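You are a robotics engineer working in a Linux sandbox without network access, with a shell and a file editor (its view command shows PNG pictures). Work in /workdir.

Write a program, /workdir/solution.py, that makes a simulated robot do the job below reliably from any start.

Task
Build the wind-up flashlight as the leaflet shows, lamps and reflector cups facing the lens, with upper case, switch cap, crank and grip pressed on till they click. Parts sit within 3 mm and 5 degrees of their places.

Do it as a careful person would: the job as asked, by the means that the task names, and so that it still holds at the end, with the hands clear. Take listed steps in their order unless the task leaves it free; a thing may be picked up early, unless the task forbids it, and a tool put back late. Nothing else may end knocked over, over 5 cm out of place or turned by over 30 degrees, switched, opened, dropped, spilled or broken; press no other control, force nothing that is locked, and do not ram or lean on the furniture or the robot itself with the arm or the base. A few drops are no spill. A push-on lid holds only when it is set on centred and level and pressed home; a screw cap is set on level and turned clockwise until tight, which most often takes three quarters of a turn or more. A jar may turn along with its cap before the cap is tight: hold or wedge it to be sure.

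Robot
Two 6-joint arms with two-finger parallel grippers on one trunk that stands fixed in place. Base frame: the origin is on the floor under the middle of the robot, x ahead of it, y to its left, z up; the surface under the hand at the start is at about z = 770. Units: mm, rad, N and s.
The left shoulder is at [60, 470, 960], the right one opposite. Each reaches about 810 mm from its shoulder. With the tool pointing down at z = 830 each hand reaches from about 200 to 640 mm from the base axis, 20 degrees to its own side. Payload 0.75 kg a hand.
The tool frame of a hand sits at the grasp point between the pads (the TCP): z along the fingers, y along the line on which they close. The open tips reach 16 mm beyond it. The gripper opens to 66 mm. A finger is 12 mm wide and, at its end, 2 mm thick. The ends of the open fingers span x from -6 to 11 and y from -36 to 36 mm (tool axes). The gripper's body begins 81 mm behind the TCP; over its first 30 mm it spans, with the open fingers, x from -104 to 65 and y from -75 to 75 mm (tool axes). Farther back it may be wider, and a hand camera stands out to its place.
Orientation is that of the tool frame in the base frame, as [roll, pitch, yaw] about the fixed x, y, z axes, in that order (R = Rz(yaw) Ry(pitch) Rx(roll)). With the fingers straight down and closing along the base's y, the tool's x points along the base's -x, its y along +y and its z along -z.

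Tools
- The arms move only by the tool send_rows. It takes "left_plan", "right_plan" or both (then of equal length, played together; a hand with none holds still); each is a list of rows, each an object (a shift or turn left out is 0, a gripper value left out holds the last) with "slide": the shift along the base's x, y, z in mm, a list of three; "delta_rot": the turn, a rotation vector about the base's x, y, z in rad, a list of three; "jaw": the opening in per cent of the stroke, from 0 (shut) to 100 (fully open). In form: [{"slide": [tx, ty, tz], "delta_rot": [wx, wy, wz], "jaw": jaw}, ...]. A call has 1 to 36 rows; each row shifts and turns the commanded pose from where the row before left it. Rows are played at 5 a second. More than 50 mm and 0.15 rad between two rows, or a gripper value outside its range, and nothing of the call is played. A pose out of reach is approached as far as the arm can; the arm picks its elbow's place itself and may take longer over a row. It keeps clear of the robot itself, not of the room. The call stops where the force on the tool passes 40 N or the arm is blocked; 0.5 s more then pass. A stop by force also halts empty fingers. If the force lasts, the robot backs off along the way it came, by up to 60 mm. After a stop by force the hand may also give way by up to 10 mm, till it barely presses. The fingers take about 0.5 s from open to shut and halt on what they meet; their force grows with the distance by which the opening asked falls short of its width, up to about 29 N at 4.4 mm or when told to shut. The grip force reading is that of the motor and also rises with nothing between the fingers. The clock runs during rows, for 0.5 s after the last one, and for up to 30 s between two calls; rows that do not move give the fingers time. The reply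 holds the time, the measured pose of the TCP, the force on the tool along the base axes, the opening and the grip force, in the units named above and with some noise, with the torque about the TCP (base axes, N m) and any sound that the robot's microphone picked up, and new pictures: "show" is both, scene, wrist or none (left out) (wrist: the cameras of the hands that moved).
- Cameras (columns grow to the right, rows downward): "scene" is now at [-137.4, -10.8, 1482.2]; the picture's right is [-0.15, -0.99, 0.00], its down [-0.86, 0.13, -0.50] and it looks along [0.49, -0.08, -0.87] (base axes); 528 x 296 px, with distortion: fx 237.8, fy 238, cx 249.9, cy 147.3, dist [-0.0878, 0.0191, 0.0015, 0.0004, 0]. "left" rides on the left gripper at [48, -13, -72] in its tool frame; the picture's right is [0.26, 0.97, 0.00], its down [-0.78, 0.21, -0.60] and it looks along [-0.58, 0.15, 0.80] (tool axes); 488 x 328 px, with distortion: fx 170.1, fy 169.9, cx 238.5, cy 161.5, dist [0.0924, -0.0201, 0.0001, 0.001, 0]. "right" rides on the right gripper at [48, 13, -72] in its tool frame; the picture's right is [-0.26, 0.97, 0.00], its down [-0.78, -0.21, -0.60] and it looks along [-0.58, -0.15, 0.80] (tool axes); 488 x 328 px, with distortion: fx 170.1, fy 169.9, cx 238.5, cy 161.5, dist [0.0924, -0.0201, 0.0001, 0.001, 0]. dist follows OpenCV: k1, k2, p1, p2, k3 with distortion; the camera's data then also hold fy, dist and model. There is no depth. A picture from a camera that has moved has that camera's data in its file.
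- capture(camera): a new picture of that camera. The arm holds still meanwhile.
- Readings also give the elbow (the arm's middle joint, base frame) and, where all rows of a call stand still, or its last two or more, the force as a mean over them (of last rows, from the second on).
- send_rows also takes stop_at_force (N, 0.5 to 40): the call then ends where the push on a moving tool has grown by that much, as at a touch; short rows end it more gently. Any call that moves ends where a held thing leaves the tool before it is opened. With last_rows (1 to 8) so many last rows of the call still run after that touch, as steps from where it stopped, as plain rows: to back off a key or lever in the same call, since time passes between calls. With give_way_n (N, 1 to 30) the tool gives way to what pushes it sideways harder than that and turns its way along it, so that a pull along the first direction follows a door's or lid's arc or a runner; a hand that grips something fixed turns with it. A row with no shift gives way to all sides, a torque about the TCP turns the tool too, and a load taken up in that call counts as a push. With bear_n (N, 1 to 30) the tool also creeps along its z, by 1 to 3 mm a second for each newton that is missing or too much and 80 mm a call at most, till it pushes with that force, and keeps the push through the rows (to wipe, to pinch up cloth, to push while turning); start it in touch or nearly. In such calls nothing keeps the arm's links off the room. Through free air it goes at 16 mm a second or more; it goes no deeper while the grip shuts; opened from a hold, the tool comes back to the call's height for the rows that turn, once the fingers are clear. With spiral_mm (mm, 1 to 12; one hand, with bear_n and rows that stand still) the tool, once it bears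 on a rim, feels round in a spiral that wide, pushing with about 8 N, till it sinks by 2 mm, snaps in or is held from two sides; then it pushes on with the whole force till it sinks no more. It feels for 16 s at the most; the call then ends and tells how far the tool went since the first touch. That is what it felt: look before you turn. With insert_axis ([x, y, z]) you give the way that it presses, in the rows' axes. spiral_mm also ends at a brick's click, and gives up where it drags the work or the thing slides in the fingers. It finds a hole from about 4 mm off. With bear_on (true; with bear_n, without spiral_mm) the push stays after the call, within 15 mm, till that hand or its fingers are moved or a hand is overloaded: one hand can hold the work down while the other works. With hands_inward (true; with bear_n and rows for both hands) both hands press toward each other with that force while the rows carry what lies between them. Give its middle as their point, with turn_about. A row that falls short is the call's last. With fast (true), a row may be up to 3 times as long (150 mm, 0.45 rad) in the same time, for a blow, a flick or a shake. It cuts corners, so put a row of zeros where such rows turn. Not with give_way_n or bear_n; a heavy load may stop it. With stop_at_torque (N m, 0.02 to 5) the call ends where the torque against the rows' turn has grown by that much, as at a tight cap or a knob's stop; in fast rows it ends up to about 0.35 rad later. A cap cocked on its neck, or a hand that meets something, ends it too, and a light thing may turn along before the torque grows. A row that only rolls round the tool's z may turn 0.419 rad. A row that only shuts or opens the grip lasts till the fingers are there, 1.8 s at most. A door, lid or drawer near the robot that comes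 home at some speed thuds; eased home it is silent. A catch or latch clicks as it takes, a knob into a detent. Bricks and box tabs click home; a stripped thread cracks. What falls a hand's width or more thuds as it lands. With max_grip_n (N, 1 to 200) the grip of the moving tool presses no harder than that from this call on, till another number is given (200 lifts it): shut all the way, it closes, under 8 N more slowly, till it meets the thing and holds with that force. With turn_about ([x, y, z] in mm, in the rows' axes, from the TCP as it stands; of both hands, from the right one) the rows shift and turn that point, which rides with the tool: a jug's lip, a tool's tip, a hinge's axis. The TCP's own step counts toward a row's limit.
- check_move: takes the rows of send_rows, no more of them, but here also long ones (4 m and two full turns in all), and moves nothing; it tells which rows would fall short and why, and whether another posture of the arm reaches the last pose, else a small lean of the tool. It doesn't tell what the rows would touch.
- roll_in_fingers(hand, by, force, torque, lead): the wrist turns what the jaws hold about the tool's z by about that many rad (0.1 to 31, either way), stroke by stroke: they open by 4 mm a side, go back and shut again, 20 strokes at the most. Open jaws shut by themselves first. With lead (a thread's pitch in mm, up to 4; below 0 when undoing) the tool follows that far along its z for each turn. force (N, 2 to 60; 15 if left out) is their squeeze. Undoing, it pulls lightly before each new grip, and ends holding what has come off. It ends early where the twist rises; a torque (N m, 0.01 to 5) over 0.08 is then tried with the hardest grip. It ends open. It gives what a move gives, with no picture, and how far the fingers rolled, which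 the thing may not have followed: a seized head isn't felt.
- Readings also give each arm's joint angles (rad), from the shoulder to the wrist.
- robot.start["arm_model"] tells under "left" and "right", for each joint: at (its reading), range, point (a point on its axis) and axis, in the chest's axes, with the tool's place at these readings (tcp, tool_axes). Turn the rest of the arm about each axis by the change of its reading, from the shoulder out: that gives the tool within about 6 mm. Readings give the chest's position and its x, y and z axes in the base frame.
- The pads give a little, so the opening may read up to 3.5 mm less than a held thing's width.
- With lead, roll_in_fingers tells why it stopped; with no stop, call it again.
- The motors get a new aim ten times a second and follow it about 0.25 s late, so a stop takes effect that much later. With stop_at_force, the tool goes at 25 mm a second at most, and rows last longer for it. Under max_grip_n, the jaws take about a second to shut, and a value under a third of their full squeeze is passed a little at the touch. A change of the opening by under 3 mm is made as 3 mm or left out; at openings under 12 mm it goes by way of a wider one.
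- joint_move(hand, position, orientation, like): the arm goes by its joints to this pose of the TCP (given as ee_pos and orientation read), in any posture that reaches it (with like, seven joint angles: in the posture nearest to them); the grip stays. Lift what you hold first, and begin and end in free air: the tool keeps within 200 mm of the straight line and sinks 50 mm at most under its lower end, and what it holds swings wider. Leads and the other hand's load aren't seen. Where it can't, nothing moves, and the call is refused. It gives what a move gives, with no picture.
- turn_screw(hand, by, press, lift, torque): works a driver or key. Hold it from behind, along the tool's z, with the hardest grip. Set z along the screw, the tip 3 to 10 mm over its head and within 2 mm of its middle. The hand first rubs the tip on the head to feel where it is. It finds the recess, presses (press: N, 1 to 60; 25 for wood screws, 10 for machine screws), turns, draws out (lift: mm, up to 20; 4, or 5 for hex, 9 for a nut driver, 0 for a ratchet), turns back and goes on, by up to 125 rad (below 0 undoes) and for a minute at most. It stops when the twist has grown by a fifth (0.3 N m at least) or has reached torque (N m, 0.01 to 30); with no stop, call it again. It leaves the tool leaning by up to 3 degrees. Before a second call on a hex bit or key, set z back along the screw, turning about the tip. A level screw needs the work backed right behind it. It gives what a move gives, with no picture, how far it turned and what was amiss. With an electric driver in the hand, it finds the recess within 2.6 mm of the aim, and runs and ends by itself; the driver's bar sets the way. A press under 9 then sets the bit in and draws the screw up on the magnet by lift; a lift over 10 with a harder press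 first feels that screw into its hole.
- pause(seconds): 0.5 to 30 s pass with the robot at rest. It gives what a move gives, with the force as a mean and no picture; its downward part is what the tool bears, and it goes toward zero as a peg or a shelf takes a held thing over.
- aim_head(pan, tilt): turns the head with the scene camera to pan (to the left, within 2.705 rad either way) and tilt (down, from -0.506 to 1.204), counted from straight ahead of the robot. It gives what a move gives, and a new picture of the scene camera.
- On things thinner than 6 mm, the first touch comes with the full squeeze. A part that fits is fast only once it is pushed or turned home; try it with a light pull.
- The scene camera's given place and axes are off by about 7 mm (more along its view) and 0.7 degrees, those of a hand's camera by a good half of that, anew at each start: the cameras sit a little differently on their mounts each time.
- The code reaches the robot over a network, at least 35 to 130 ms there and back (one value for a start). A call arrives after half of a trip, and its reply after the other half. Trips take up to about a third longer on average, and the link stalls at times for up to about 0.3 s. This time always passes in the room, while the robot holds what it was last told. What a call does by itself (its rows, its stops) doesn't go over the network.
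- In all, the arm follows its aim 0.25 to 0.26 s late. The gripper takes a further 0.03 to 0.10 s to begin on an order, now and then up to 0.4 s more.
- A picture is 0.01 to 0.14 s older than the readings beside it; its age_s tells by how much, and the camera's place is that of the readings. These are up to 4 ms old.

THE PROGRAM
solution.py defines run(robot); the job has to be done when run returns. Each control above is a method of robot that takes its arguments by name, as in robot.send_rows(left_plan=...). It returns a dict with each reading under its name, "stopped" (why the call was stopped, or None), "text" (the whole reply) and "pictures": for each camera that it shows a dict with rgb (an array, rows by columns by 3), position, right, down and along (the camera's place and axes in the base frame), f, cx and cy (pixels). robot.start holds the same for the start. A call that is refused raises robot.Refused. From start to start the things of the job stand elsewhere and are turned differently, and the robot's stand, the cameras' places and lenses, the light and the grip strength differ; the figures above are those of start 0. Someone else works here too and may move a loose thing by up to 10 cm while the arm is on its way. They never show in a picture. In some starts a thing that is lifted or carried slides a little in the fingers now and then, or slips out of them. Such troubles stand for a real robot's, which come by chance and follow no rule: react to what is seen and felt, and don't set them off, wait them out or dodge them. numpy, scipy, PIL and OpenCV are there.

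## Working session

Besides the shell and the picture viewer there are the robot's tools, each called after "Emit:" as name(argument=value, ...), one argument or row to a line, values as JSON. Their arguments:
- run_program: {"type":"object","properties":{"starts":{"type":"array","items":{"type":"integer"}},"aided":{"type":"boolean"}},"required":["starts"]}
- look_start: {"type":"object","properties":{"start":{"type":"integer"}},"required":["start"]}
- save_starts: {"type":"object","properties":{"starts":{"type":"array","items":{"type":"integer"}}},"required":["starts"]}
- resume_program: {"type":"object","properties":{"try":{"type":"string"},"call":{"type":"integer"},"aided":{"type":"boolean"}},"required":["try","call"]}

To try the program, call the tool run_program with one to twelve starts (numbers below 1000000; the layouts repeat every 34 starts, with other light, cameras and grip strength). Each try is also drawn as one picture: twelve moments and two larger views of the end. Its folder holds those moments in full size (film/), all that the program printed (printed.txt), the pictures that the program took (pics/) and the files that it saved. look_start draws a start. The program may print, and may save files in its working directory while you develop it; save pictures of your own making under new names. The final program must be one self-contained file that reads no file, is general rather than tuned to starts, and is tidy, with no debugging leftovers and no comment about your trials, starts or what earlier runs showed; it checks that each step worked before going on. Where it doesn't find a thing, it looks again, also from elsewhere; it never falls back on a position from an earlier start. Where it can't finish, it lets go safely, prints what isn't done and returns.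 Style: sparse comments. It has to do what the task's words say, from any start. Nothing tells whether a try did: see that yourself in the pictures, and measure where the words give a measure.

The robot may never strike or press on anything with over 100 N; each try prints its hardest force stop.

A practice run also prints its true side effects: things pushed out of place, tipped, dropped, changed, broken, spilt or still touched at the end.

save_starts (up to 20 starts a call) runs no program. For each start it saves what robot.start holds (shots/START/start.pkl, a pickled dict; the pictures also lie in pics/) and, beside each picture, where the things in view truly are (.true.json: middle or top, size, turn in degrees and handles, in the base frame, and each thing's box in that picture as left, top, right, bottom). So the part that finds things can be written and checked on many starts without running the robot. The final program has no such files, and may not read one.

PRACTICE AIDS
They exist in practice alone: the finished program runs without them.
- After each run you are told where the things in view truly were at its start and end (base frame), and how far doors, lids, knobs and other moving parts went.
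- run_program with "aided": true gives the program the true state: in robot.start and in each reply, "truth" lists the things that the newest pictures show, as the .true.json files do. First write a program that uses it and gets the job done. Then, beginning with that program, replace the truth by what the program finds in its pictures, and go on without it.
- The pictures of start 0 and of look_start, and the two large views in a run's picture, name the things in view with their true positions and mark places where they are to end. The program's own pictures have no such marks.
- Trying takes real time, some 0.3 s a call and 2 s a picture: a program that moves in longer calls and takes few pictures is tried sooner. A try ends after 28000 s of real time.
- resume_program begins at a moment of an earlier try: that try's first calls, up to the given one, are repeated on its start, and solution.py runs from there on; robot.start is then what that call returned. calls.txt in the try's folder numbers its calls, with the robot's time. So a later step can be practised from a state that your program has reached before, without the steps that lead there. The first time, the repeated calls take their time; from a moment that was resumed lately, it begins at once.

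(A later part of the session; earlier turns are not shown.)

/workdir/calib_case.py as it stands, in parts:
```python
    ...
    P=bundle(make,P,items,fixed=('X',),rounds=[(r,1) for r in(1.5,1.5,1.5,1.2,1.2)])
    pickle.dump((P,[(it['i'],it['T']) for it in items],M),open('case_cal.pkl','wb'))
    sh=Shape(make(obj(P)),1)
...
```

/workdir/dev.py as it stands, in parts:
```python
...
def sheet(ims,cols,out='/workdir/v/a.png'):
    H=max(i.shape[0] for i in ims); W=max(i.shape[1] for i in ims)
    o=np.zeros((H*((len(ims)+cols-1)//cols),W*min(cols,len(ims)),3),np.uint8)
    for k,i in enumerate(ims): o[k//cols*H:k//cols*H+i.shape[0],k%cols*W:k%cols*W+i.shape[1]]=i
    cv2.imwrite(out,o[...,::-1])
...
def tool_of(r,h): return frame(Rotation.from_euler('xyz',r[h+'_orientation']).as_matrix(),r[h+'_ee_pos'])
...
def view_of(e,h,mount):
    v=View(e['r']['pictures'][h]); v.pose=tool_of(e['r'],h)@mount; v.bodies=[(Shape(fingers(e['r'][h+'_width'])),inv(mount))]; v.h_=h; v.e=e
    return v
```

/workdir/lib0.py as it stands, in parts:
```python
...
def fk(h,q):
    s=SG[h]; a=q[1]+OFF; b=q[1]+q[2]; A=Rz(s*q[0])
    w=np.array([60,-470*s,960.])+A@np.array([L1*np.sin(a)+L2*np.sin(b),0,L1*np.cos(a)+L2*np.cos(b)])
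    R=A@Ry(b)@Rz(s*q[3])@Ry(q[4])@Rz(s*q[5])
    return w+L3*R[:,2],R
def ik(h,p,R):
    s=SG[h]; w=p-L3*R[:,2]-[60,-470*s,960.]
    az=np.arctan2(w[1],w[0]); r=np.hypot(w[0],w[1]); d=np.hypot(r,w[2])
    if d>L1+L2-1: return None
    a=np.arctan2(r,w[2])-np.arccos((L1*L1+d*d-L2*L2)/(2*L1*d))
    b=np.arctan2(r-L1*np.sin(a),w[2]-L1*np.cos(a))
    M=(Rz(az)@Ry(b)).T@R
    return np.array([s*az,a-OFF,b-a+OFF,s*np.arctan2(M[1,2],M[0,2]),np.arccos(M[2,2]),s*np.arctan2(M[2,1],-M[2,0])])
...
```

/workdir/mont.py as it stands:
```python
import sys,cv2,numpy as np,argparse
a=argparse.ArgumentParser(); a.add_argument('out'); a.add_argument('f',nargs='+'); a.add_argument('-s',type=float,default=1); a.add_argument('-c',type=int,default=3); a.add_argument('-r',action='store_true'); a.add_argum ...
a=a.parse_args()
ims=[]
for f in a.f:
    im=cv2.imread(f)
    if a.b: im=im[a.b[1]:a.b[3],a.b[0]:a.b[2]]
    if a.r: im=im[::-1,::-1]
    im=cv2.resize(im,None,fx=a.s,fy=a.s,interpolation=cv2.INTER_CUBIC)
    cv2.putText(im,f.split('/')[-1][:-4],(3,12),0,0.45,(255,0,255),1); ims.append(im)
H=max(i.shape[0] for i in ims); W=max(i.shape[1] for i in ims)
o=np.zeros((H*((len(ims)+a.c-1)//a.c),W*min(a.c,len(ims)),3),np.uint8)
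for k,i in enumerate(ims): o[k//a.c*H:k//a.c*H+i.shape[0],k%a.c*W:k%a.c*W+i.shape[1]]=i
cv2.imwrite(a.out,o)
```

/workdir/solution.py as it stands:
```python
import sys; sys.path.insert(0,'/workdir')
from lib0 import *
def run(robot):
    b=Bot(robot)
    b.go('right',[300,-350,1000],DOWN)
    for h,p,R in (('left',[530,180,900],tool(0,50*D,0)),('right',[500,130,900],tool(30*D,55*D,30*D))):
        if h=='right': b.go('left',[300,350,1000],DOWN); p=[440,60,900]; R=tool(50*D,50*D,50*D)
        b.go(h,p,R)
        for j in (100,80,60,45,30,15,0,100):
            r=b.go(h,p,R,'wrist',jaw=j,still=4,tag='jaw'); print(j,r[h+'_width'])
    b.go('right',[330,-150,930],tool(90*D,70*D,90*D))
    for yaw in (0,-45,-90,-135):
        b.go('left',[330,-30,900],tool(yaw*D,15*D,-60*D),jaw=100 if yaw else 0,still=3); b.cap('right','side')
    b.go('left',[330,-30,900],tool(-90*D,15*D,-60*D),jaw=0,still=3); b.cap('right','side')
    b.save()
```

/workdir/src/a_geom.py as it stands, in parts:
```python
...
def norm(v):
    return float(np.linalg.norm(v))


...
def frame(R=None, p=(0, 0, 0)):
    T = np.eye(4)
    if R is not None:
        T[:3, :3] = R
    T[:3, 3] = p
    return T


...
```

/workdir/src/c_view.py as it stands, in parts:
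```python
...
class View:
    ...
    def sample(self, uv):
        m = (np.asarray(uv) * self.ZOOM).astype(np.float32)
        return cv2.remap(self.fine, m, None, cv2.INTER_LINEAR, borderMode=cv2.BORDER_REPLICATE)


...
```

View /workdir/start0/pics/000_scene.png

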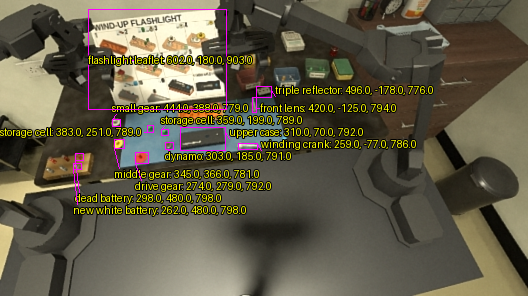

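```bash
cd /workdir; ls v runs runs/006_start0 | head -100; cat crops.py; cat shots/0/pics/000_scene.true.json | head -c 5000
```

```text
runs:
002_start1
004_start0
005_start0
006_start0
007_start0

runs/006_start0:
calls.txt
film
film.png
log.pkl
pics
printed.txt
solution.py

v:
a.png
b.png
import sys,cv2
from lib0 import *
def proj(c,X):
    P=(np.atleast_2d(X)-c['position'])@np.array([c['right'],c['down'],c['along']]).T
    x,y=P[:,0]/P[:,2],P[:,1]/P[:,2]; k=c['dist']; r2=x*x+y*y; g=1+k[0]*r2+k[1]*r2*r2
    return np.c_[c['f']*(x*g+2*k[2]*x*y+k[3]*(r2+2*x*x))+c['cx'],c['fy']*(y*g+k[2]*(r2+2*y*y)+2*k[3]*x*y)+c['cy']]
def sheet(ims,cols,out):
    H=max(i.shape[0] for i in ims); W=max(i.shape[1] for i in ims)
    o=np.zeros((H*((len(ims)+cols-1)//cols),W*min(cols,len(ims)),3),np.uint8)
    for k,i in enumerate(ims): o[k//cols*H:k//cols*H+i.shape[0],k%cols*W:k%cols*W+i.shape[1]]=i
    cv2.imwrite(out,o[...,::-1])
if __name__=='__main__':
    L=pickle.load(open(sys.argv[1]+'/log.pkl','rb')); w=int(sys.argv[2]); s=float(sys.argv[3]); cols=int(sys.argv[4]); ims=[]
    for i,e in enumerate(L):
        if e['tag'] in sys.argv[5:] and e['r'].get('pictures'):
            c=e['r']['pictures'][e['h']]
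            B=[t['box'] for t in e['r']['truth'] if t['name']==e['tag'] and 'box' in t]
            B.sort(key=lambda b:abs(b[0]+b[2]-476)+abs(b[1]+b[3]-280))
            if not B: B=[[238,140,238,140]]
            u=((B[0][0]+B[0][2])/2,(B[0][1]+B[0][3])/2)
            im=cv2.getRectSubPix(c['rgb'],(w,w),(round(u[0])+.5,round(u[1])+.5))[::-1,::-1]
            im=cv2.resize(im,None,fx=s,fy=s,interpolation=cv2.INTER_CUBIC); cv2.putText(im,str(i),(3,14),0,0.5,(255,0,255),1); ims.append(im)
    sheet(ims,cols,'v/a.png')
{"time_s": 0.0, "things": [{"name": "dynamo", "centre": [303.0, 185.0, 791.0], "size": [24.0, 24.0, 24.0], "yaw": 111.0, "tilt": 0, "foot_top_z": [779.0, 803.0], "box": [165, 142, 173, 149]}, {"name": "storage cell", "centre": [359.0, 199.0, 789.0], "size": [15.0, 15.0, 21.0], "yaw": 135.0, "tilt": 0, "foot_top_z": [779.0, 800.0], "box": [161, 129, 168, 135]}, {"name": "storage cell", "centre": [383.0, 251.0, 789.0], "size": [15.0, 15.0, 21.0], "yaw": -106.0, "tilt": 0, "foot_top_z": [779.0, 800.0], "box": [147, 125, 153, 132]}, {"name": "small gear", "centre": [444.0, 388.0, 779.0], "size": [31.0, 29.0, 18.0], "yaw": -43.0, "tilt": 0, "foot_top_z": [770.0, 788.0], "box": [112, 119, 120, 126]}, {"name": "middle gear", "centre": [345.0, 366.0, 781.0], "size": [35.0, 33.0, 14.0], "yaw": 5.0, "tilt": 16, "foot_top_z": [770.0, 793.0], "box": [114, 139, 124, 148]}, {"name": "drive gear", "centre": [274.0, 279.0, 792.0], "size": [39.0, 37.0, 26.0], "yaw": -115.0, "tilt": 0, "foot_top_z": [779.0, 804.0], "box": [135, 152, 148, 163]}, {"name": "lamp board", "centre": [420.0, -65.0, 794.0], "size": [3.0, 48.0, 31.0], "yaw": -90.0, "tilt": 0, "foot_top_z": [779.0, 810.0]}, {"name": "triple reflector", "centre": [496.0, -178.0, 776.0], "size": [12.0, 48.0, 31.0], "yaw":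 14.0, "tilt": 90, "foot_top_z": [770.0, 782.0], "box": [256, 86, 271, 97]}, {"name": "front lens", "centre": [420.0, -125.0, 794.0], "size": [3.0, 48.0, 31.0], "yaw": -90.0, "tilt": 0, "foot_top_z": [779.0, 810.0], "box": [252, 97, 256, 112]}, {"name": "upper case", "centre": [310.0, 70.0, 792.0], "size": [150.0, 56.0, 26.0], "yaw": -90.0, "tilt": 0, "foot_top_z": [779.0, 804.0], "box": [180, 127, 225, 150]}, {"name": "switch cap", "centre": [267.0, -205.0, 783.0], "size": [14.0, 14.0, 9.0], "yaw": -155.0, "tilt": 0, "foot_top_z": [779.0, 788.0]}, {"name": "winding crank", "centre": [259.0, -77.0, 786.0], "size": [67.0, 18.0, 22.0], "yaw": 79.0, "tilt": 90, "foot_top_z": [775.0, 798.0], "box": [238, 143, 257, 149]}, {"name": "crank grip", "centre": [323.0, -48.0, 786.0], "size": [15.0, 15.0, 18.0], "yaw": 54.0, "tilt": 90, "foot_top_z": [779.0, 794.0]}, {"name": "dead battery", "centre": [298.0, 480.0, 798.0], "size": [44.0, 10.0, 10.0], "yaw": 147.0, "tilt": 90, "foot_top_z": [776.0, 820.0], "box": [75, 153, 83, 160]}, {"name": "new white battery", "centre": [262.0, 480.0, 798.0], "size": [44.0, 10.0, 10.0], "yaw": 147.0, "tilt": 90, "foot_top_z": [776.0, 820.0], "box": [73, 163, 81, 169]}, {"name": "flashlight leaflet", "centre": [602.0, 180.0, 903.0], "size": [420.0, 193.0, 265.0], "yaw": -91.0, "tilt": 0, "foot_top_z": [770.0, 1035.0], "box": [88, 9, 226, 109]}]}
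```

```bash
cd /workdir; python3 - <<'E'
from dev import *
L=pickle.load(open('runs/006_start0/log.pkl','rb'))
import collections
c=collections.OrderedDict()
for i,e in enumerate(L):
    c.setdefault((e['tag'],e['h']),[]).append(i)
for k,v in c.items(): print(k,v)
print(L[5]['r'].keys()); print(L[5]['r']['truth'])
E
cat runs/006_start0/solution.py
```

```text
('', 'right') [0, 122, 123, 125, 126, 128, 129, 131, 132, 134, 135, 137, 138, 139, 141, 142, 144, 145, 147, 148, 150, 151, 153, 154, 155, 157, 158, 160, 161, 163, 164, 165, 167, 168, 170, 171, 173, 174, 176, 177, 179, 180, 181, 183, 184, 186, 187, 189, 190, 192, 193, 195, 196, 197, 199, 200, 202, 203, 205, 206, 208, 209, 211, 212, 213, 215, 216, 218, 219, 221, 222, 224, 225, 227]
('', 'left') [1, 2, 4, 5, 7, 8, 10, 11, 12, 14, 15, 17, 18, 20, 21, 22, 24, 25, 27, 28, 30, 31, 32, 34, 35, 37, 38, 40, 41, 42, 44, 45, 47, 48, 50, 51, 52, 54, 55, 57, 58, 60, 61, 63, 64, 66, 67, 69, 70, 72, 73, 75, 76, 78, 79, 81, 82, 84, 85, 87, 88, 90, 91, 93, 94, 96, 97, 99, 100, 102, 103, 105, 106, 108, 109, 111, 112, 114, 115, 117, 118, 120, 121]
('dynamo', 'left') [3, 6, 9]
('storage cell', 'left') [13, 16, 19]
('small gear', 'left') [23, 26, 29]
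('middle gear', 'left') [33, 36, 39]
('drive gear', 'left') [43, 46, 49]
('lower case', 'left') [53, 56, 59, 62, 65, 68, 71, 74, 77, 80, 83, 86, 89, 92, 95, 98, 101, 104]
('upper case', 'left') [107, 110, 113, 116, 119]
('lower case', 'right') [124, 127, 130, 133, 136]
('lamp board', 'right') [140, 143, 146, 149, 152]
('triple reflector', 'right') [156, 159, 162]
('front lens', 'right') [166, 169, 172, 175, 178]
('switch cap', 'right') [182, 185, 188, 191, 194]
('winding crank', 'right') [198, 201, 204, 207, 210]
('crank grip', 'right') [214, 217, 220, 223, 226]
dict_keys(['stopped', 'text', 'time', 'left_ee_pos', 'left_orientation', 'left_contact_force', 'left_moment', 'left_width', 'left_grasp_force', 'left_joint angles', 'left_elbow', 'right_ee_pos', 'right_orientation', 'right_contact_force', 'right_moment', 'right_width', 'right_grasp_force', 'right_joint angles', 'right_elbow', "left joints allow a turn about the tool's z of", 'chest position', 'chest axes', 'head pan, tilt', 'truth', 'pictures'])
[{'name': 'dynamo', 'centre': [303.0, 185.0, 791.0], 'size': [24.0, 24.0, 24.0], 'yaw': 111.0, 'tilt': 0, 'foot_top_z': [779.0, 803.0]}, {'name': 'storage cell', 'centre': [359.0, 199.0, 789.0], 'size': [15.0, 15.0, 21.0], 'yaw': 135.0, 'tilt': 0, 'foot_top_z': [779.0, 800.0]}, {'name': 'storage cell', 'centre': [383.0, 251.0, 789.0], 'size': [15.0, 15.0, 21.0], 'yaw': -106.0, 'tilt': 0, 'foot_top_z': [779.0, 800.0]}, {'name': 'small gear', 'centre': [444.0, 388.0, 779.0], 'size': [31.0, 29.0, 18.0], 'yaw': -43.0, 'tilt': 0, 'foot_top_z': [770.0, 788.0]}, {'name': 'middle gear', 'centre': [345.0, 366.0, 781.0], 'size': [35.0, 33.0, 14.0], 'yaw': 5.0, 'tilt': 16, 'foot_top_z': [770.0, 793.0]}, {'name': 'drive gear', 'centre': [274.0, 279.0, 792.0], 'size': [39.0, 37.0, 26.0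], 'yaw': -115.0, 'tilt': 0, 'foot_top_z': [779.0, 804.0]}, {'name': 'lamp board', 'centre': [420.0, -65.0, 794.0], 'size': [3.0, 48.0, 31.0], 'yaw': -90.0, 'tilt': 0, 'foot_top_z': [779.0, 810.0]}, {'name': 'triple reflector', 'centre': [496.0, -178.0, 776.0], 'size': [12.0, 48.0, 31.0], 'yaw': 14.0, 'tilt': 90, 'foot_top_z': [770.0, 782.0]}, {'name': 'front lens', 'centre': [420.0, -125.0, 794.0], 'size': [3.0, 48.0, 31.0], 'yaw': -90.0, 'tilt': 0, 'foot_top_z': [779.0, 810.0]}, {'name': 'upper case', 'centre': [310.0, 70.0, 792.0], 'size': [150.0, 56.0, 26.0], 'yaw': -90.0, 'tilt': 0, 'foot_top_z': [779.0, 804.0]}, {'name': 'switch cap', 'centre': [267.0, -205.0, 783.0], 'size': [14.0, 14.0, 9.0], 'yaw': -155.0, 'tilt': 0, 'foot_top_z': [779.0, 788.0]}, {'name': 'winding crank', 'centre': [259.0, -77.0, 786.0], 'size': [67.0, 18.0, 22.0], 'yaw': 79.0, 'tilt': 90, 'foot_top_z': [775.0, 798.0]}, {'name': 'crank grip', 'centre': [323.0, -48.0, 786.0], 'size': [15.0, 15.0, 18.0], 'yaw': 54.0, 'tilt': 90, 'foot_top_z': [779.0, 794.0]}, {'name': 'assembly board', 'centre': [360.0, 70.0, 779.0], 'size': [560.0, 220.0, 18.0], 'yaw': -90.0, 'tilt': 0, 'foot_top_z': [770.0, 788.0]}, {'name': 'lower case', 'centre': [420.0, 70.0, 796.0], 'size': [150.0, 56.0, 34.0], 'yaw': -90.0, 'tilt': 0, 'foot_top_z': [779.0, 813.0]}, {'name': 'flashlight leaflet', 'centre': [602.0, 180.0, 903.0], 'size': [420.0, 193.0, 265.0], 'yaw': -91.0, 'tilt': 0, 'foot_top_z': [770.0, 1035.0]}]
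import sys; sys.path.insert(0,'/workdir')
from lib0 import *
def run(robot):
    b=Bot(robot)
    T=robot.start['truth']
    b.go('right',[300,-350,1000],DOWN)
    def orbit(h,name,c,top,yaws,back=12,hz=28):
        for yaw in yaws:
            p=np.array([c[0]+back*np.cos(yaw*D),c[1]+back*np.sin(yaw*D),top+hz])
            R=lean_for(h,p,yaw*D)
            if R is None: continue
            b.go(h,p+[0,0,35],R); b.go(h,p,R,'wrist',tag=name,still=1); b.go(h,p+[0,0,35],R)
    t0=time.time()
    for t in T:
        n=t['name']; c=t['centre']
        if n in('dynamo','small gear','middle gear','drive gear') or n=='storage cell' and c[0]<370:
            b.go('left',[c[0],c[1],900],DOWN); orbit('left',n,c,t['foot_top_z'][1],(-130,-40,50))
    b.go('left',[400,120,900],DOWN)
    for y in (120,70,15):
        orbit('left','lower case',(420,y),806,(-120,-90,-45,0,45,90))
    orbit('left','upper case',(310,70),804,(-90,-45,0,45,90),back=25,hz=50)
    b.go('left',[300,350,1000],DOWN)
    b.go('right',[400,-100,900],DOWN)
    orbit('right','lower case',(420,20),806,(-60,0,45,90,130))
    for t in T:
        n=t['name']; c=t['centre']
        if n in('lamp board','front lens','triple reflector','switch cap','winding crank','crank grip'):
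            b.go('right',[c[0],c[1],900],DOWN); orbit('right',n,c,t['foot_top_z'][1]+(15 if c[0]>450 else 0),(-90,-10,40,90,170) if c[0]<450 else (-30,20,70))
    print(time.time()-t0)
    b.save()
```

```bash
cd /workdir; cat > t4.py <<'E'
from dev import *
L=pickle.load(open('runs/006_start0/log.pkl','rb'))
P,its,M=pickle.load(open('case_cal.pkl','rb'))
def crop(i,w=70,s=4,gamma=.8):
    e=L[i]; h=e['h']; v=view_of(e,h,M[h])
    c=[t for t in e['r']['truth'] if t['name']==e['tag']]; p=e['p']
    c=min(c,key=lambda t:norm(np.array(t['centre'])-p))['centre']
    u=v.see(np.array(c)+([0,10,2] if h=='left' else [3,9,2]))
    g=np.stack(np.meshgrid(np.arange(w*s),np.arange(w*s)),-1)/s+u-w/2
    im=(255*(np.clip(v.sample(g),0,255)/255)**gamma).astype(np.uint8)[::-1,::-1].copy()
    cv2.putText(im,str(i),(3,13),0,0.45,(255,255,255),1); return im
if __name__=='__main__':
    sheet([crop(int(i),int(sys.argv[1]),int(sys.argv[2])) for i in sys.argv[4:]],int(sys.argv[3]))
E
python3 t4.py 80 4 5 3 6 9 13 16 23 26 29 33 36 39 43 46 49 19
```

```text
(no output)
```

View /workdir/v/a.png

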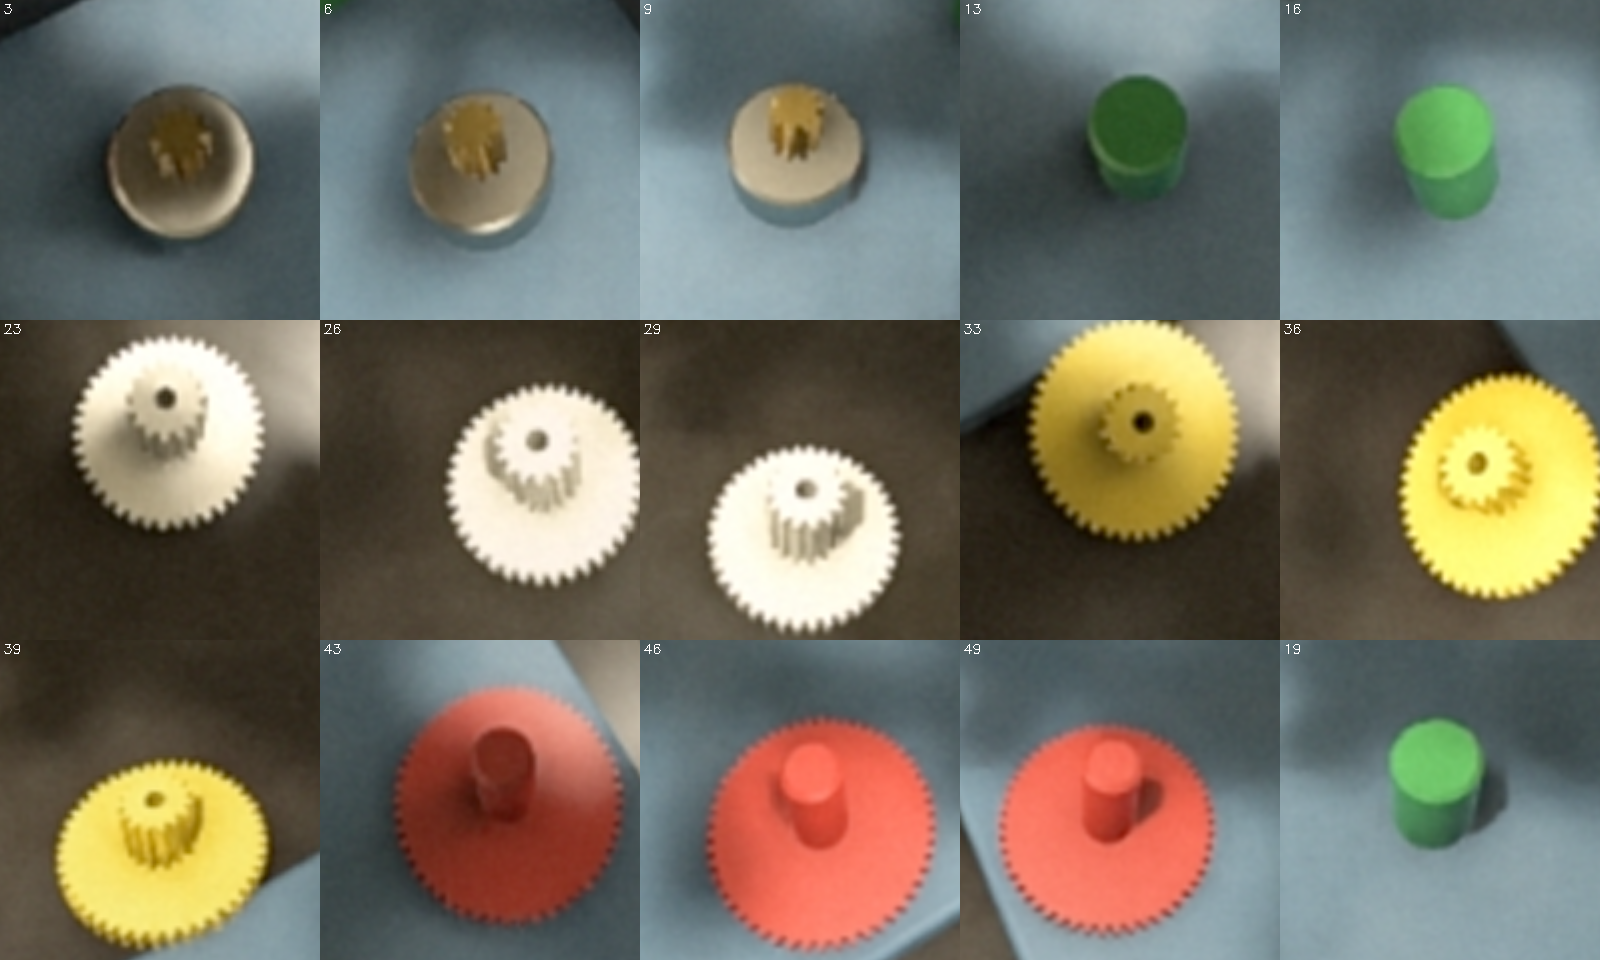

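```bash
cd /workdir; python3 t4.py 100 3 5 140 143 146 149 152 156 159 162 166 169 172 182 185 198 201 204 207 214 217 223; cp v/a.png v/b.png; python3 t4.py 200 2 4 107 110 113 116 119 59 77 92
```

```text
(no output)
```

View /workdir/v/b.png

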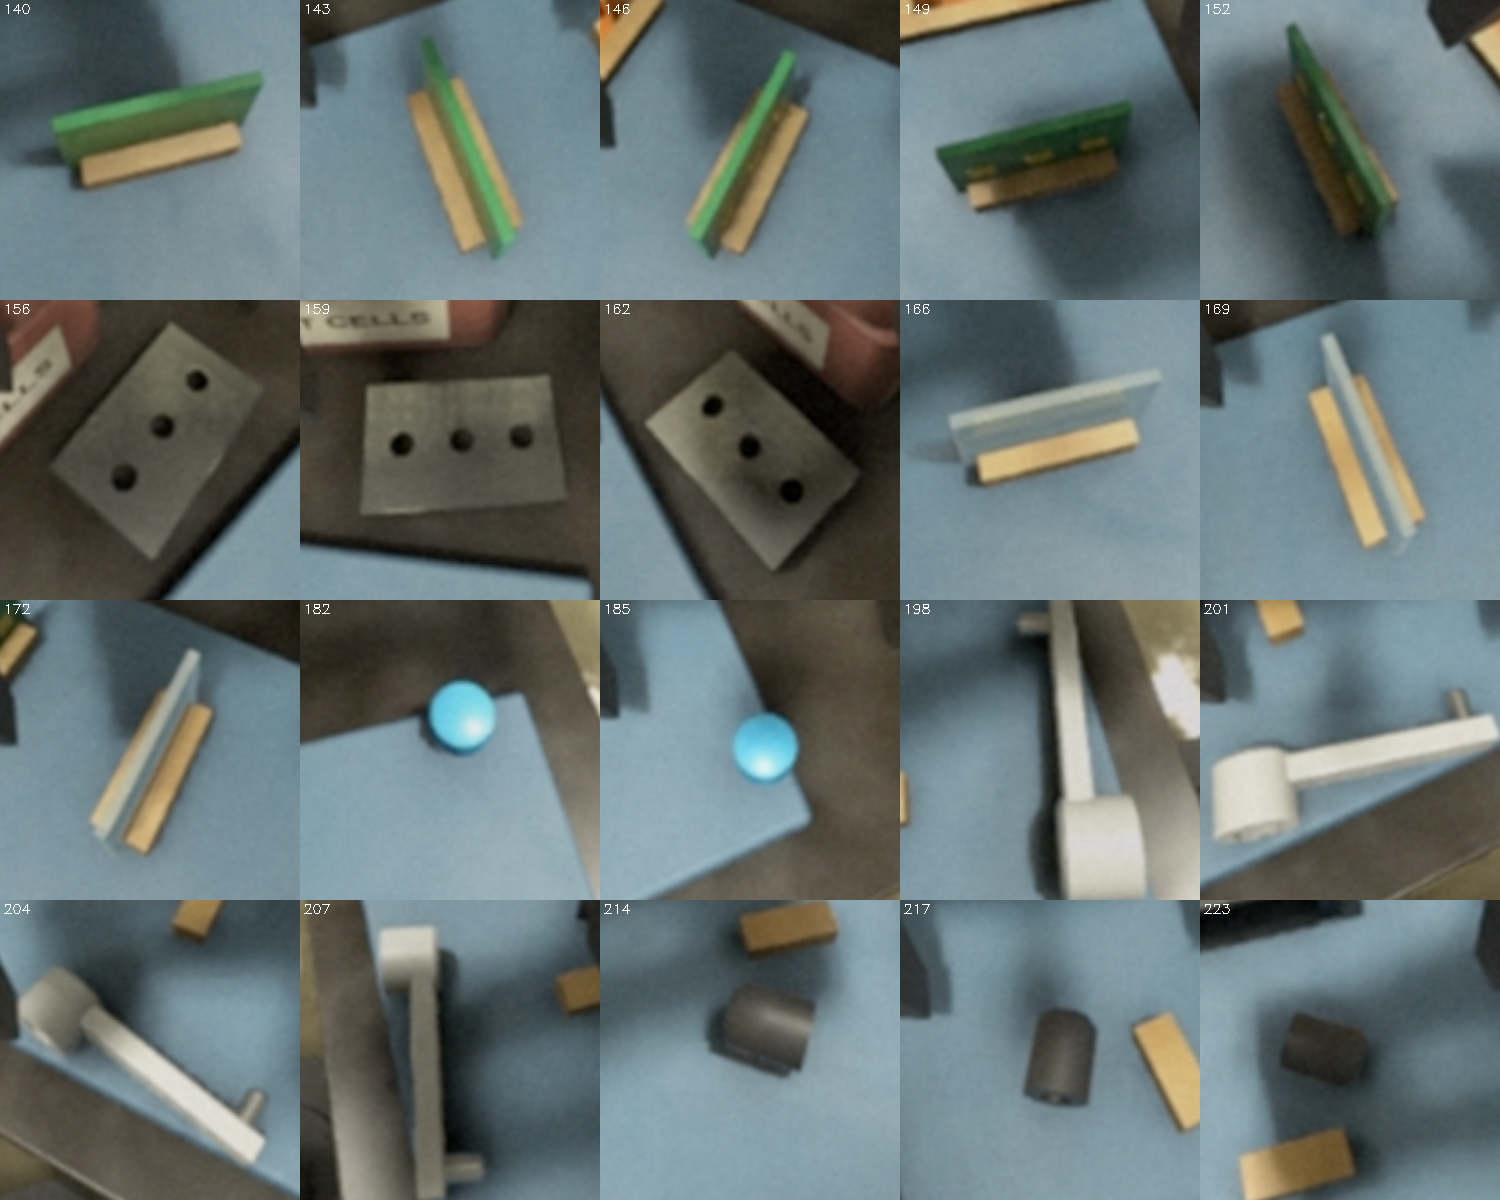

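View /workdir/v/a.png

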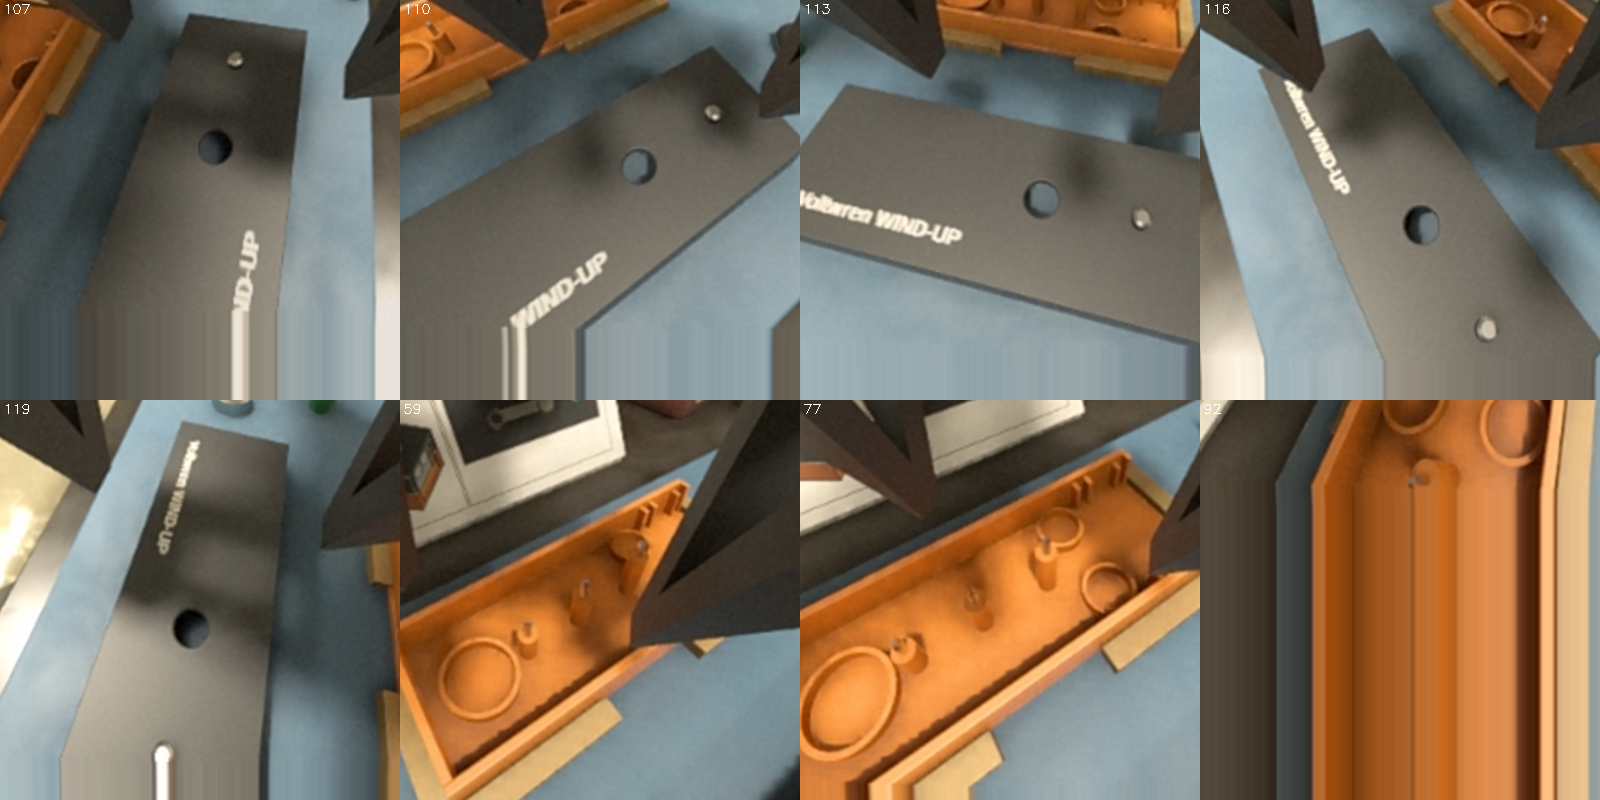

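```bash
cd /workdir; python3 - <<'E'
import json,glob,numpy as np
names=['lower case','dynamo','storage cell','small gear','middle gear','drive gear','triple reflector','upper case','switch cap','winding crank','crank grip']
allT={}
for s in range(34):
    D={}
    for ss in (s,s+34,s+68):
        for f in glob.glob(f'shots/{ss}/pics/*.true.json'):
            for t in json.load(open(f))['things']:
                D.setdefault(t['name'],{})[tuple(t['centre'])]=t
    allT[s]={k:list(v.values()) for k,v in D.items()}
    out=[]
    for n in names:
        for t in allT[s].get(n,[None]):
            out.append('%s:-'%n[:3] if t is None else '%s:%d,%d%s'%(n[:3],t['centre'][0],t['centre'][1],('/t%d'%t['tilt'] if t['tilt'] else '')+('/y%d'%t['yaw'] if n in('upper case',) else '')))
    print(s,' '.join(out))
json.dump(allT,open('layouts.json','w'))
E
```

```text
0 low:420,70 dyn:303,185 sto:359,199 sto:383,251 sma:444,388 mid:345,366/t16 dri:274,279 tri:496,-178/t90 upp:310,70/y-90 swi:267,-205 win:259,-77/t90 cra:323,-48/t90
1 low:470,20 dyn:507,132 sto:535,302 sto:426,240 sma:462,337 mid:527,217/t25 dri:316,226 tri:347,-228 upp:345,72/y108 swi:420,-273 win:371,-131/t90 win:371,-132/t90 cra:546,-36
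2 low:520,20 dyn:405,206 sto:409,117 sto:527,206 sma:504,345 sma:504,344 mid:580,165/t21 dri:406,253 tri:593,-151/t90 tri:593,-152/t90 upp:410,20/y-90 swi:465,25 win:428,-273/t90 cra:469,-67/t90
3 low:470,70 dyn:354,208 sto:540,198/t90 sto:474,312 sto:540,199/t90 sma:478,249 mid:364,338 dri:530,323/t21 tri:496,-203 upp:360,70/y-90 swi:534,7 win:404,-75/t90 cra:448,-198/t90
4 low:420,20 dyn:261,-120 sto:269,132 sto:453,299 sma:391,241 mid:486,157/t17 dri:324,157 tri:364,-150 upp:310,20/y-90 swi:419,-226 win:344,-268/t91 cra:325,-80/t90
5 low:420,-30 dyn:296,77 sto:256,-48 sto:408,295 sma:373,116 mid:352,232 dri:469,111 tri:260,-130 upp:310,-30/y-90 swi:254,-319 win:338,-227/t90 cra:413,-285/t90
6 low:- dyn:346,172 sto:519,170 sto:486,233 sma:418,110 mid:531,73/t20 dri:350,103 tri:423,-373/t16 upp:360,-80/y-90 swi:358,-347 win:334,-281/t90 cra:482,-189/t90
7 low:570,20 dyn:406,177 sto:572,334 sma:536,208 mid:463,129 dri:502,283 tri:644,-250/t90 upp:460,20/y-90 swi:- win:435,-87/t90 cra:408,-27/t90
8 low:- dyn:632,148 sto:504,122 sto:532,332 sma:527,204 mid:481,315/t17 dri:431,250 tri:403,-237 upp:460,20/y-90 swi:509,-77 win:480,-219/t90 cra:542,-276/t90
9 low:- dyn:394,331 sto:418,224 sto:421,436 sma:443,290 mid:529,356/t22 dri:527,276/t25 tri:414,-121 upp:360,120/y-90 swi:419,-181/t180 win:333,-169/t3 cra:531,94/t90
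10 low:520,-30 dyn:583,163 sto:335,19/t90 sto:522,136 sma:534,302 mid:385,216 dri:495,89 tri:456,-181 upp:410,-30/y-90 swi:579,-244 win:451,-305/t90 cra:373,-331/t90
11 low:470,-30 dyn:371,104 sto:392,184 sto:499,226 sma:427,232 mid:296,158/t30 dri:452,111 tri:492,-267 upp:308,-33/t11/y-90 swi:393,-188 win:322,-324/t90 cra:526,-328/t90
12 low:570,-80 dyn:483,-39 sto:419,-10 sto:589,198 sma:549,248 mid:411,181 dri:554,61 tri:634,-51 upp:451,-145/y-48 swi:617,-371 win:644,-232/t9 cra:469,-280/t90
13 low:- dyn:310,189 sto:483,177 sto:425,382 sma:459,340 mid:322,-103 dri:358,225 tri:467,-228/t13 upp:346,40/y93 swi:533,-131 win:385,-87/t90 cra:320,-162/t90
14 low:520,-30 dyn:585,-55 sto:590,160/t90 sto:487,283 sma:488,219 mid:383,236 dri:344,111/t28 tri:590,-117/t90 upp:410,-30/y-90 swi:461,-87 win:425,-176/t90 cra:509,-320/t90
15 low:520,70 dyn:536,-33 sto:482,180 sto:475,334 sma:548,308 mid:587,145/t16 dri:403,349 tri:404,15 upp:390,130/y-104 swi:436,-20 win:497,-180/t90 cra:353,-200/t90
16 low:470,-30 dyn:517,136 sto:443,86 sto:415,304 sma:431,163 mid:347,121 dri:319,222 tri:380,-335/t90 upp:360,-30/y-90 swi:415,-159 win:351,-162/t90 cra:380,-270/t90
17 low:470,70 dyn:337,272 sto:420,114 sto:419,315 sma:442,257 mid:327,213 dri:294,336/t29 tri:543,-183/t90 upp:335,88/y88 swi:472,-181 win:343,-65/t90 cra:535,-71/t90
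18 low:470,-30 dyn:535,31 sto:392,163 sto:503,205 sma:497,164 mid:401,103 dri:307,93 tri:405,-213 upp:360,-30/y-90 swi:311,-27 win:342,-291/t76 cra:314,-173/t90
19 low:470,70 dyn:514,215 sto:304,164 sto:471,256 sma:422,235 mid:534,157/t17 dri:303,256 tri:548,-178/t90 upp:360,70/y-90 swi:435,-101 win:336,-112/t90 cra:480,-90/t90
20 low:470,-80 dyn:534,-128 sto:414,-15 sto:495,254 sma:499,186 mid:517,46 dri:416,64 tri:419,-188 upp:362,-104/y-90 swi:329,-236 win:287,-63/t90 cra:516,-187/t90
21 low:420,-80 dyn:480,-255/t40 sto:328,213 sto:377,177 sma:451,106 mid:265,83 dri:322,91 tri:368,-243 upp:307,-60/y-119 swi:432,-374 win:326,-342/t90 cra:442,-340/t90
22 low:470,-30 dyn:289,-20/t34 sto:530,168 sto:415,227 sma:509,240 mid:304,195 dri:398,161 tri:546,-280/t90 upp:360,-30/y-90 swi:325,-162 win:394,-214/t90 cra:330,-265/t90
23 low:420,20 dyn:256,191 sto:489,142/t90 sto:419,255 sma:377,335 mid:476,213/t27 dri:359,198 tri:338,-230 upp:296,21/y-71 swi:257,-134 win:348,-149/t90 cra:354,-89/t90
24 low:420,20 dyn:351,245 sto:300,314 sto:434,296 sma:411,353 mid:374,140 dri:288,221 tri:366,18 upp:310,20/y-90 swi:329,-160 win:400,-280/t173 cra:407,-219/t90
25 low:- dyn:312,85 sto:511,180 sto:432,167 sma:426,253 mid:531,78/t20 dri:334,210/t22 tri:399,-351 upp:382,13/y-97 swi:508,-189 win:335,-360/t96 cra:536,-342/t90
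26 low:420,-30 dyn:297,240 sto:253,221 sto:365,200 sma:415,266 mid:267,92 dri:480,149/t22 tri:271,-239 upp:310,-30/y-90 swi:273,-161 win:331,-160/t90 cra:372,-251/t90
27 low:420,-30 dyn:272,95 sto:270,222 sto:439,240 sma:365,141 mid:486,-89/t17 dri:318,225 tri:358,-195 upp:310,-30/y-90 swi:261,-208 win:287,-287/t90 cra:380,-268/t90
28 low:520,-30 dyn:352,249 sto:454,247 sto:518,149 sma:553,293 mid:391,103 dri:386,171 tri:555,-326/t15 upp:410,-30/y-90 swi:444,-240 win:362,-208/t90 cra:497,-197/t90
29 low:- dyn:603,191 sto:421,243 sto:564,237 sma:571,365 mid:454,353/t32 dri:490,278 tri:420,-67 upp:439,118/y78 swi:450,-16 win:502,-125/t90 cra:538,-195/t90
30 low:420,70 dyn:252,97 sto:293,175 sto:379,242 sma:446,249 mid:367,194 dri:467,359/t23 tri:264,-103 upp:310,70/y-90 swi:444,-152 win:495,-110/t90 cra:374,-60/t90
31 low:420,70 dyn:483,17 sto:351,363 sto:443,282 sma:374,277 mid:343,197 dri:476,195/t29 tri:358,-82 upp:310,70/y-90 swi:366,42 win:300,-201/t90 cra:362,-122/t90
32 low:520,-30 dyn:406,202 sto:353,129 sto:557,223 sma:494,151 mid:580,-109/t22 dri:421,91 tri:585,-148/t15 upp:404,-64/y93 swi:413,-336/t180 win:575,-284/t90 cra:469,-329/t90
33 low:420,70 dyn:290,245 sto:242,135 sto:392,391 sma:440,387 mid:469,326 dri:483,275/t18 tri:370,-30 upp:310,70/y-90 swi:242,-133 win:369,-187/t90 cra:239,-165/t90
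```

```bash
cd /workdir; cat > t5.py <<'E'
from dev import *
import lib0
from scipy.optimize import least_squares
L=pickle.load(open('runs/006_start0/log.pkl','rb'))
P,its,M=pickle.load(open('case_cal.pkl','rb'))
TC=frame(rot([0,0,-np.pi/2]),[420,70,779])
def FK(h,q): p,R=lib0.fk(h,q); return frame(R,p)
for h in('left','right'):
    D=[]
    for i,T in its:
        e=L[i]
        if e['h']!=h: continue
        tool=tool_of(e['r'],h); q=np.array(e['r'][h+'_joint angles'])[lib0.J6]
        q2=lib0.ik(h,tool[:3,3],tool[:3,:3])
        true=TC@inv(T)@tool
        qt=lib0.ik(h,true[:3,3],true[:3,:3])
        print(i,q,(q2-q)*1000,'err mrad',(qt-q2)*1000)
E
python3 t5.py; python3 - <<'E'
import pickle
s=pickle.load(open('/workdir/shots/0/start.pkl','rb'))
print(s['text']); print(s['arm_model'])
E
```

```text
53 [ 0.79  0.66  1.35  0.02  1.15 -1.31] [-0.45 -1.44  2.16  0.13 -1.93  0.19] err mrad [ 36.88  -9.57  23.79 -69.64 -60.03  27.27]
56 [ 0.78  0.67  1.32  0.01  1.16 -0.8 ] [-1.26 -2.28  2.09  1.11 -1.12 -0.01] err mrad [ 40.39 -17.31  39.48 -74.16 -71.28  32.4 ]
59 [ 0.77  0.68  1.31  0.01  1.15 -0.03] [-0.67 -2.28  2.07  1.84 -0.89 -0.88] err mrad [ 43.23 -20.92  46.48 -72.2  -75.62  34.56]
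62 [0.76 0.67 1.33 0.   1.13 0.75] [ 0.03 -2.19  3.21  0.39 -1.25  0.41] err mrad [ 48.85 -18.37  42.97 -74.7  -75.39  40.28]
65 [ 0.76  0.65  1.37 -0.01  1.13  1.54] [-0.65 -1.8   0.54 -1.29  2.07  0.63] err mrad [  73.    -42.52   74.89 -131.39 -112.59   95.78]
68 [ 0.76  0.62  1.4  -0.02  1.13  2.33] [ 0.17 -2.25  3.66 -2.03 -1.3   2.59] err mrad [ 50.59  -0.59   8.26 -76.98 -53.7   41.87]
71 [ 0.85  0.79  1.09  0.01  1.27 -1.25] [-0.57 -2.17  2.79  0.89 -1.26  0.22] err mrad [ 38.01 -11.13  28.56 -71.58 -64.05  28.99]
74 [ 0.85  0.81  1.07  0.02  1.27 -0.73] [ 0.52 -2.53  4.05 -0.32 -2.26  1.17] err mrad [ 39.54 -18.55  42.16 -71.62 -71.75  30.97]
77 [0.83 0.82 1.04 0.01 1.28 0.04] [ 1.13 -3.69  3.6  -0.21 -2.61  2.57] err mrad [ 42.38 -25.76  57.46 -70.12 -83.4   32.89]
80 [ 0.83  0.8   1.08 -0.    1.25  0.82] [-0.83 -3.11  4.22 -0.8  -2.92  0.43] err mrad [ 47.17 -21.64  50.3  -72.26 -80.67  38.44]
83 [ 0.82  0.77  1.14 -0.01  1.23  1.6 ] [ 0.28 -1.94  1.61 -0.67 -1.13  3.09] err mrad [ 49.79 -12.01  30.63 -74.42 -69.59  40.12]
86 [ 0.83  0.74  1.19 -0.02  1.22  2.4 ] [ 0.34 -0.   -2.63 -0.98  3.22  1.08] err mrad [ 49.29  -3.6   14.72 -75.73 -62.11  41.42]
89 [ 0.91  0.95  0.79  0.02  1.36 -1.19] [ 0.5  -2.14  3.8   0.21 -1.62  0.33] err mrad [ 36.19 -15.71  37.88 -68.19 -68.09  26.11]
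92 [ 0.92  0.97  0.75  0.01  1.37 -0.67] [-1.67 -2.39  3.8   0.02 -2.83 -0.3 ] err mrad [ 39.95 -31.64  69.45 -73.09 -88.87  32.96]
95 [0.9  0.93 0.84 0.01 1.27 0.1 ] [-1.28 -2.79  3.84 -0.11 -2.95  0.91] err mrad [ 43.4  -28.43  64.07 -73.55 -85.34  36.34]
98 [ 0.89  0.95  0.79 -0.01  1.34  0.88] [ 0.73 -3.12  5.5  -0.83 -2.36  1.57] err mrad [ 46.59 -27.99  63.09 -71.83 -86.87  39.17]
101 [ 0.89  0.97  0.76 -0.01  1.42  1.67] [ 0.62 -0.49  0.27 -1.94 -0.23  0.35] err mrad [ 50.   -20.03  49.29 -79.14 -81.43  44.54]
104 [ 0.89  0.94  0.82 -0.02  1.4   2.46] [ 0.02 -0.15  1.58  0.67  0.4   1.4 ] err mrad [ 47.39  -1.17  10.17 -75.58 -59.36  39.21]
124 [ 0.93  0.92  0.85 -0.02  1.21  1.97] [-0.31 -2.51  2.85 -0.79 -0.55  0.55] err mrad [ -4.72  16.93 -37.89   0.08  47.53 -47.97]
127 [0.92 0.93 0.83 0.   1.16 0.92] [ 0.96 -1.25  0.96 -1.6  -0.4   0.68] err mrad [ -9.32  -5.8   10.08  15.25  22.01 -57.53]
130 [0.92 0.96 0.77 0.02 1.2  0.14] [ 1.06 -2.61  4.43 -0.1  -2.89  1.62] err mrad [-14.79   1.5   -5.18  17.67  44.5  -62.94]
133 [ 0.94  0.97  0.77  0.02  1.22 -0.63] [ 0.78 -1.73  2.74  0.59 -1.35  1.84] err mrad [-19.82  16.8  -35.14  18.15  69.59 -67.79]
136 [ 0.95  1.01  0.69  0.01  1.32 -1.32] [ 0.69 -0.88  1.7   2.26 -1.21  0.95] err mrad [ -20.05   51.97 -105.12    9.97  113.49  -65.24]
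time: 0.0
left_ee_pos: [351.0, 304.8, 1035.3]
left_orientation: [3.133, -0.012, 3.14]
left_contact_force: [-0.4, 0.0, -0.2]
left_moment: [0.03, 0.01, 0.02]
left_width: 65.9
left_grasp_force: 0.0
left_joint angles: [0.517, -0.068, 0.0, 1.733, 0.0, 1.492, 0.513]
left_elbow: [94.0, 451.0, 1263.1]
right_ee_pos: [281.4, -61.5, 1066.3]
right_orientation: [-3.128, -0.005, -3.138]
right_contact_force: [0.1, 0.8, 0.3]
right_moment: [-0.03, 0.0, 0.0]
right_width: 65.9
right_grasp_force: 0.0
right_joint angles: [1.075, 0.403, 0.0, 0.988, -0.002, 1.766, 1.07]
right_elbow: [141.9, -318.2, 1212.2]
chest position: [0.1, 0.2, 959.9]
chest axes: [[1.0, -0.0002, 0.0], [0.0002, 1.0, 0.0], [0.0, 0.0, 1.0]]
head pan, tilt: [-0.154, 1.051]
{'left': {'at': [0.51592, -0.06842, 0.0, 1.73346, -0.00052, 1.49173, 0.51313], 'range': [[-3.05433, 3.05433], [-1.81514, 1.22173], [0.0, 0.0], [0.03491, 3.10669], [-3.05433, 3.05433], [-1.8326, 2.19911], [-3.05433, 3.05433]], 'point': [[60.0, 470.0, -48.1], [60.0, 470.0, 0.0], [60.0, 470.0, 0.0], [93.9, 450.8, 303.4], [267.0, 352.6, 284.5], [353.6, 303.4, 275.1], [352.3, 304.3, 170.4]], 'axis': [[0.0, 0.0, -1.0], [0.4934, 0.8698, 0.0], [0.0, 0.0, 0.0], [0.4934, 0.8698, 0.0], [-0.8659, 0.4912, 0.0942], [0.4934, 0.8698, 0.0006], [0.013, -0.0081, 0.9999]], 'slides': [False, False, False, False, False, False, False], 'tcp': [351.1, 305.0, 75.4], 'tool_axes': [[-0.9999, 0.0022, 0.0122], [0.0023, 1.0, 0.008], [-0.0122, 0.0081, -0.9999]]}, 'right': {'at': [1.07495, 0.40369, 0.0, 0.98751, -0.00105, 1.76575, 1.07041], 'range': [[-3.05433, 3.05433], [-1.81514, 1.22173], [0.0, 0.0], [0.03491, 3.10669], [-3.05433, 3.05433], [-1.8326, 2.19911], [-3.05433, 3.05433]], 'point': [[60.0, -470.0, -48.0], [60.0, -470.0, 0.0], [60.0, -470.0, 0.0], [142.1, -318.2, 252.5], [235.7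, -145.1, 288.2], [282.5, -58.5, 306.1], [281.9, -60.0, 201.4]], 'axis': [[0.0, 0.0, 1.0], [-0.8796, 0.4757, 0.0], [0.0, 0.0, 0.0], [-0.8796, 0.4757, 0.0], [0.4681, 0.8654, 0.1787], [-0.8795, 0.4759, -0.001], [-0.0064, -0.014, -0.9999]], 'slides': [False, False, False, False, False, False, False], 'tcp': [281.3, -61.3, 106.4], 'tool_axes': [[-1.0, -0.0036, 0.0057], [-0.0037, 0.9999, -0.0139], [-0.0056, -0.014, -0.9999]]}}
```

```bash
cd /workdir; python3 mont.py v/a.png start0/pics/000_left.png start0/pics/000_right.png shots/12/pics/000_left.png shots/12/pics/000_right.png -s 1.5 -c 2
```

```text
(no output)
```

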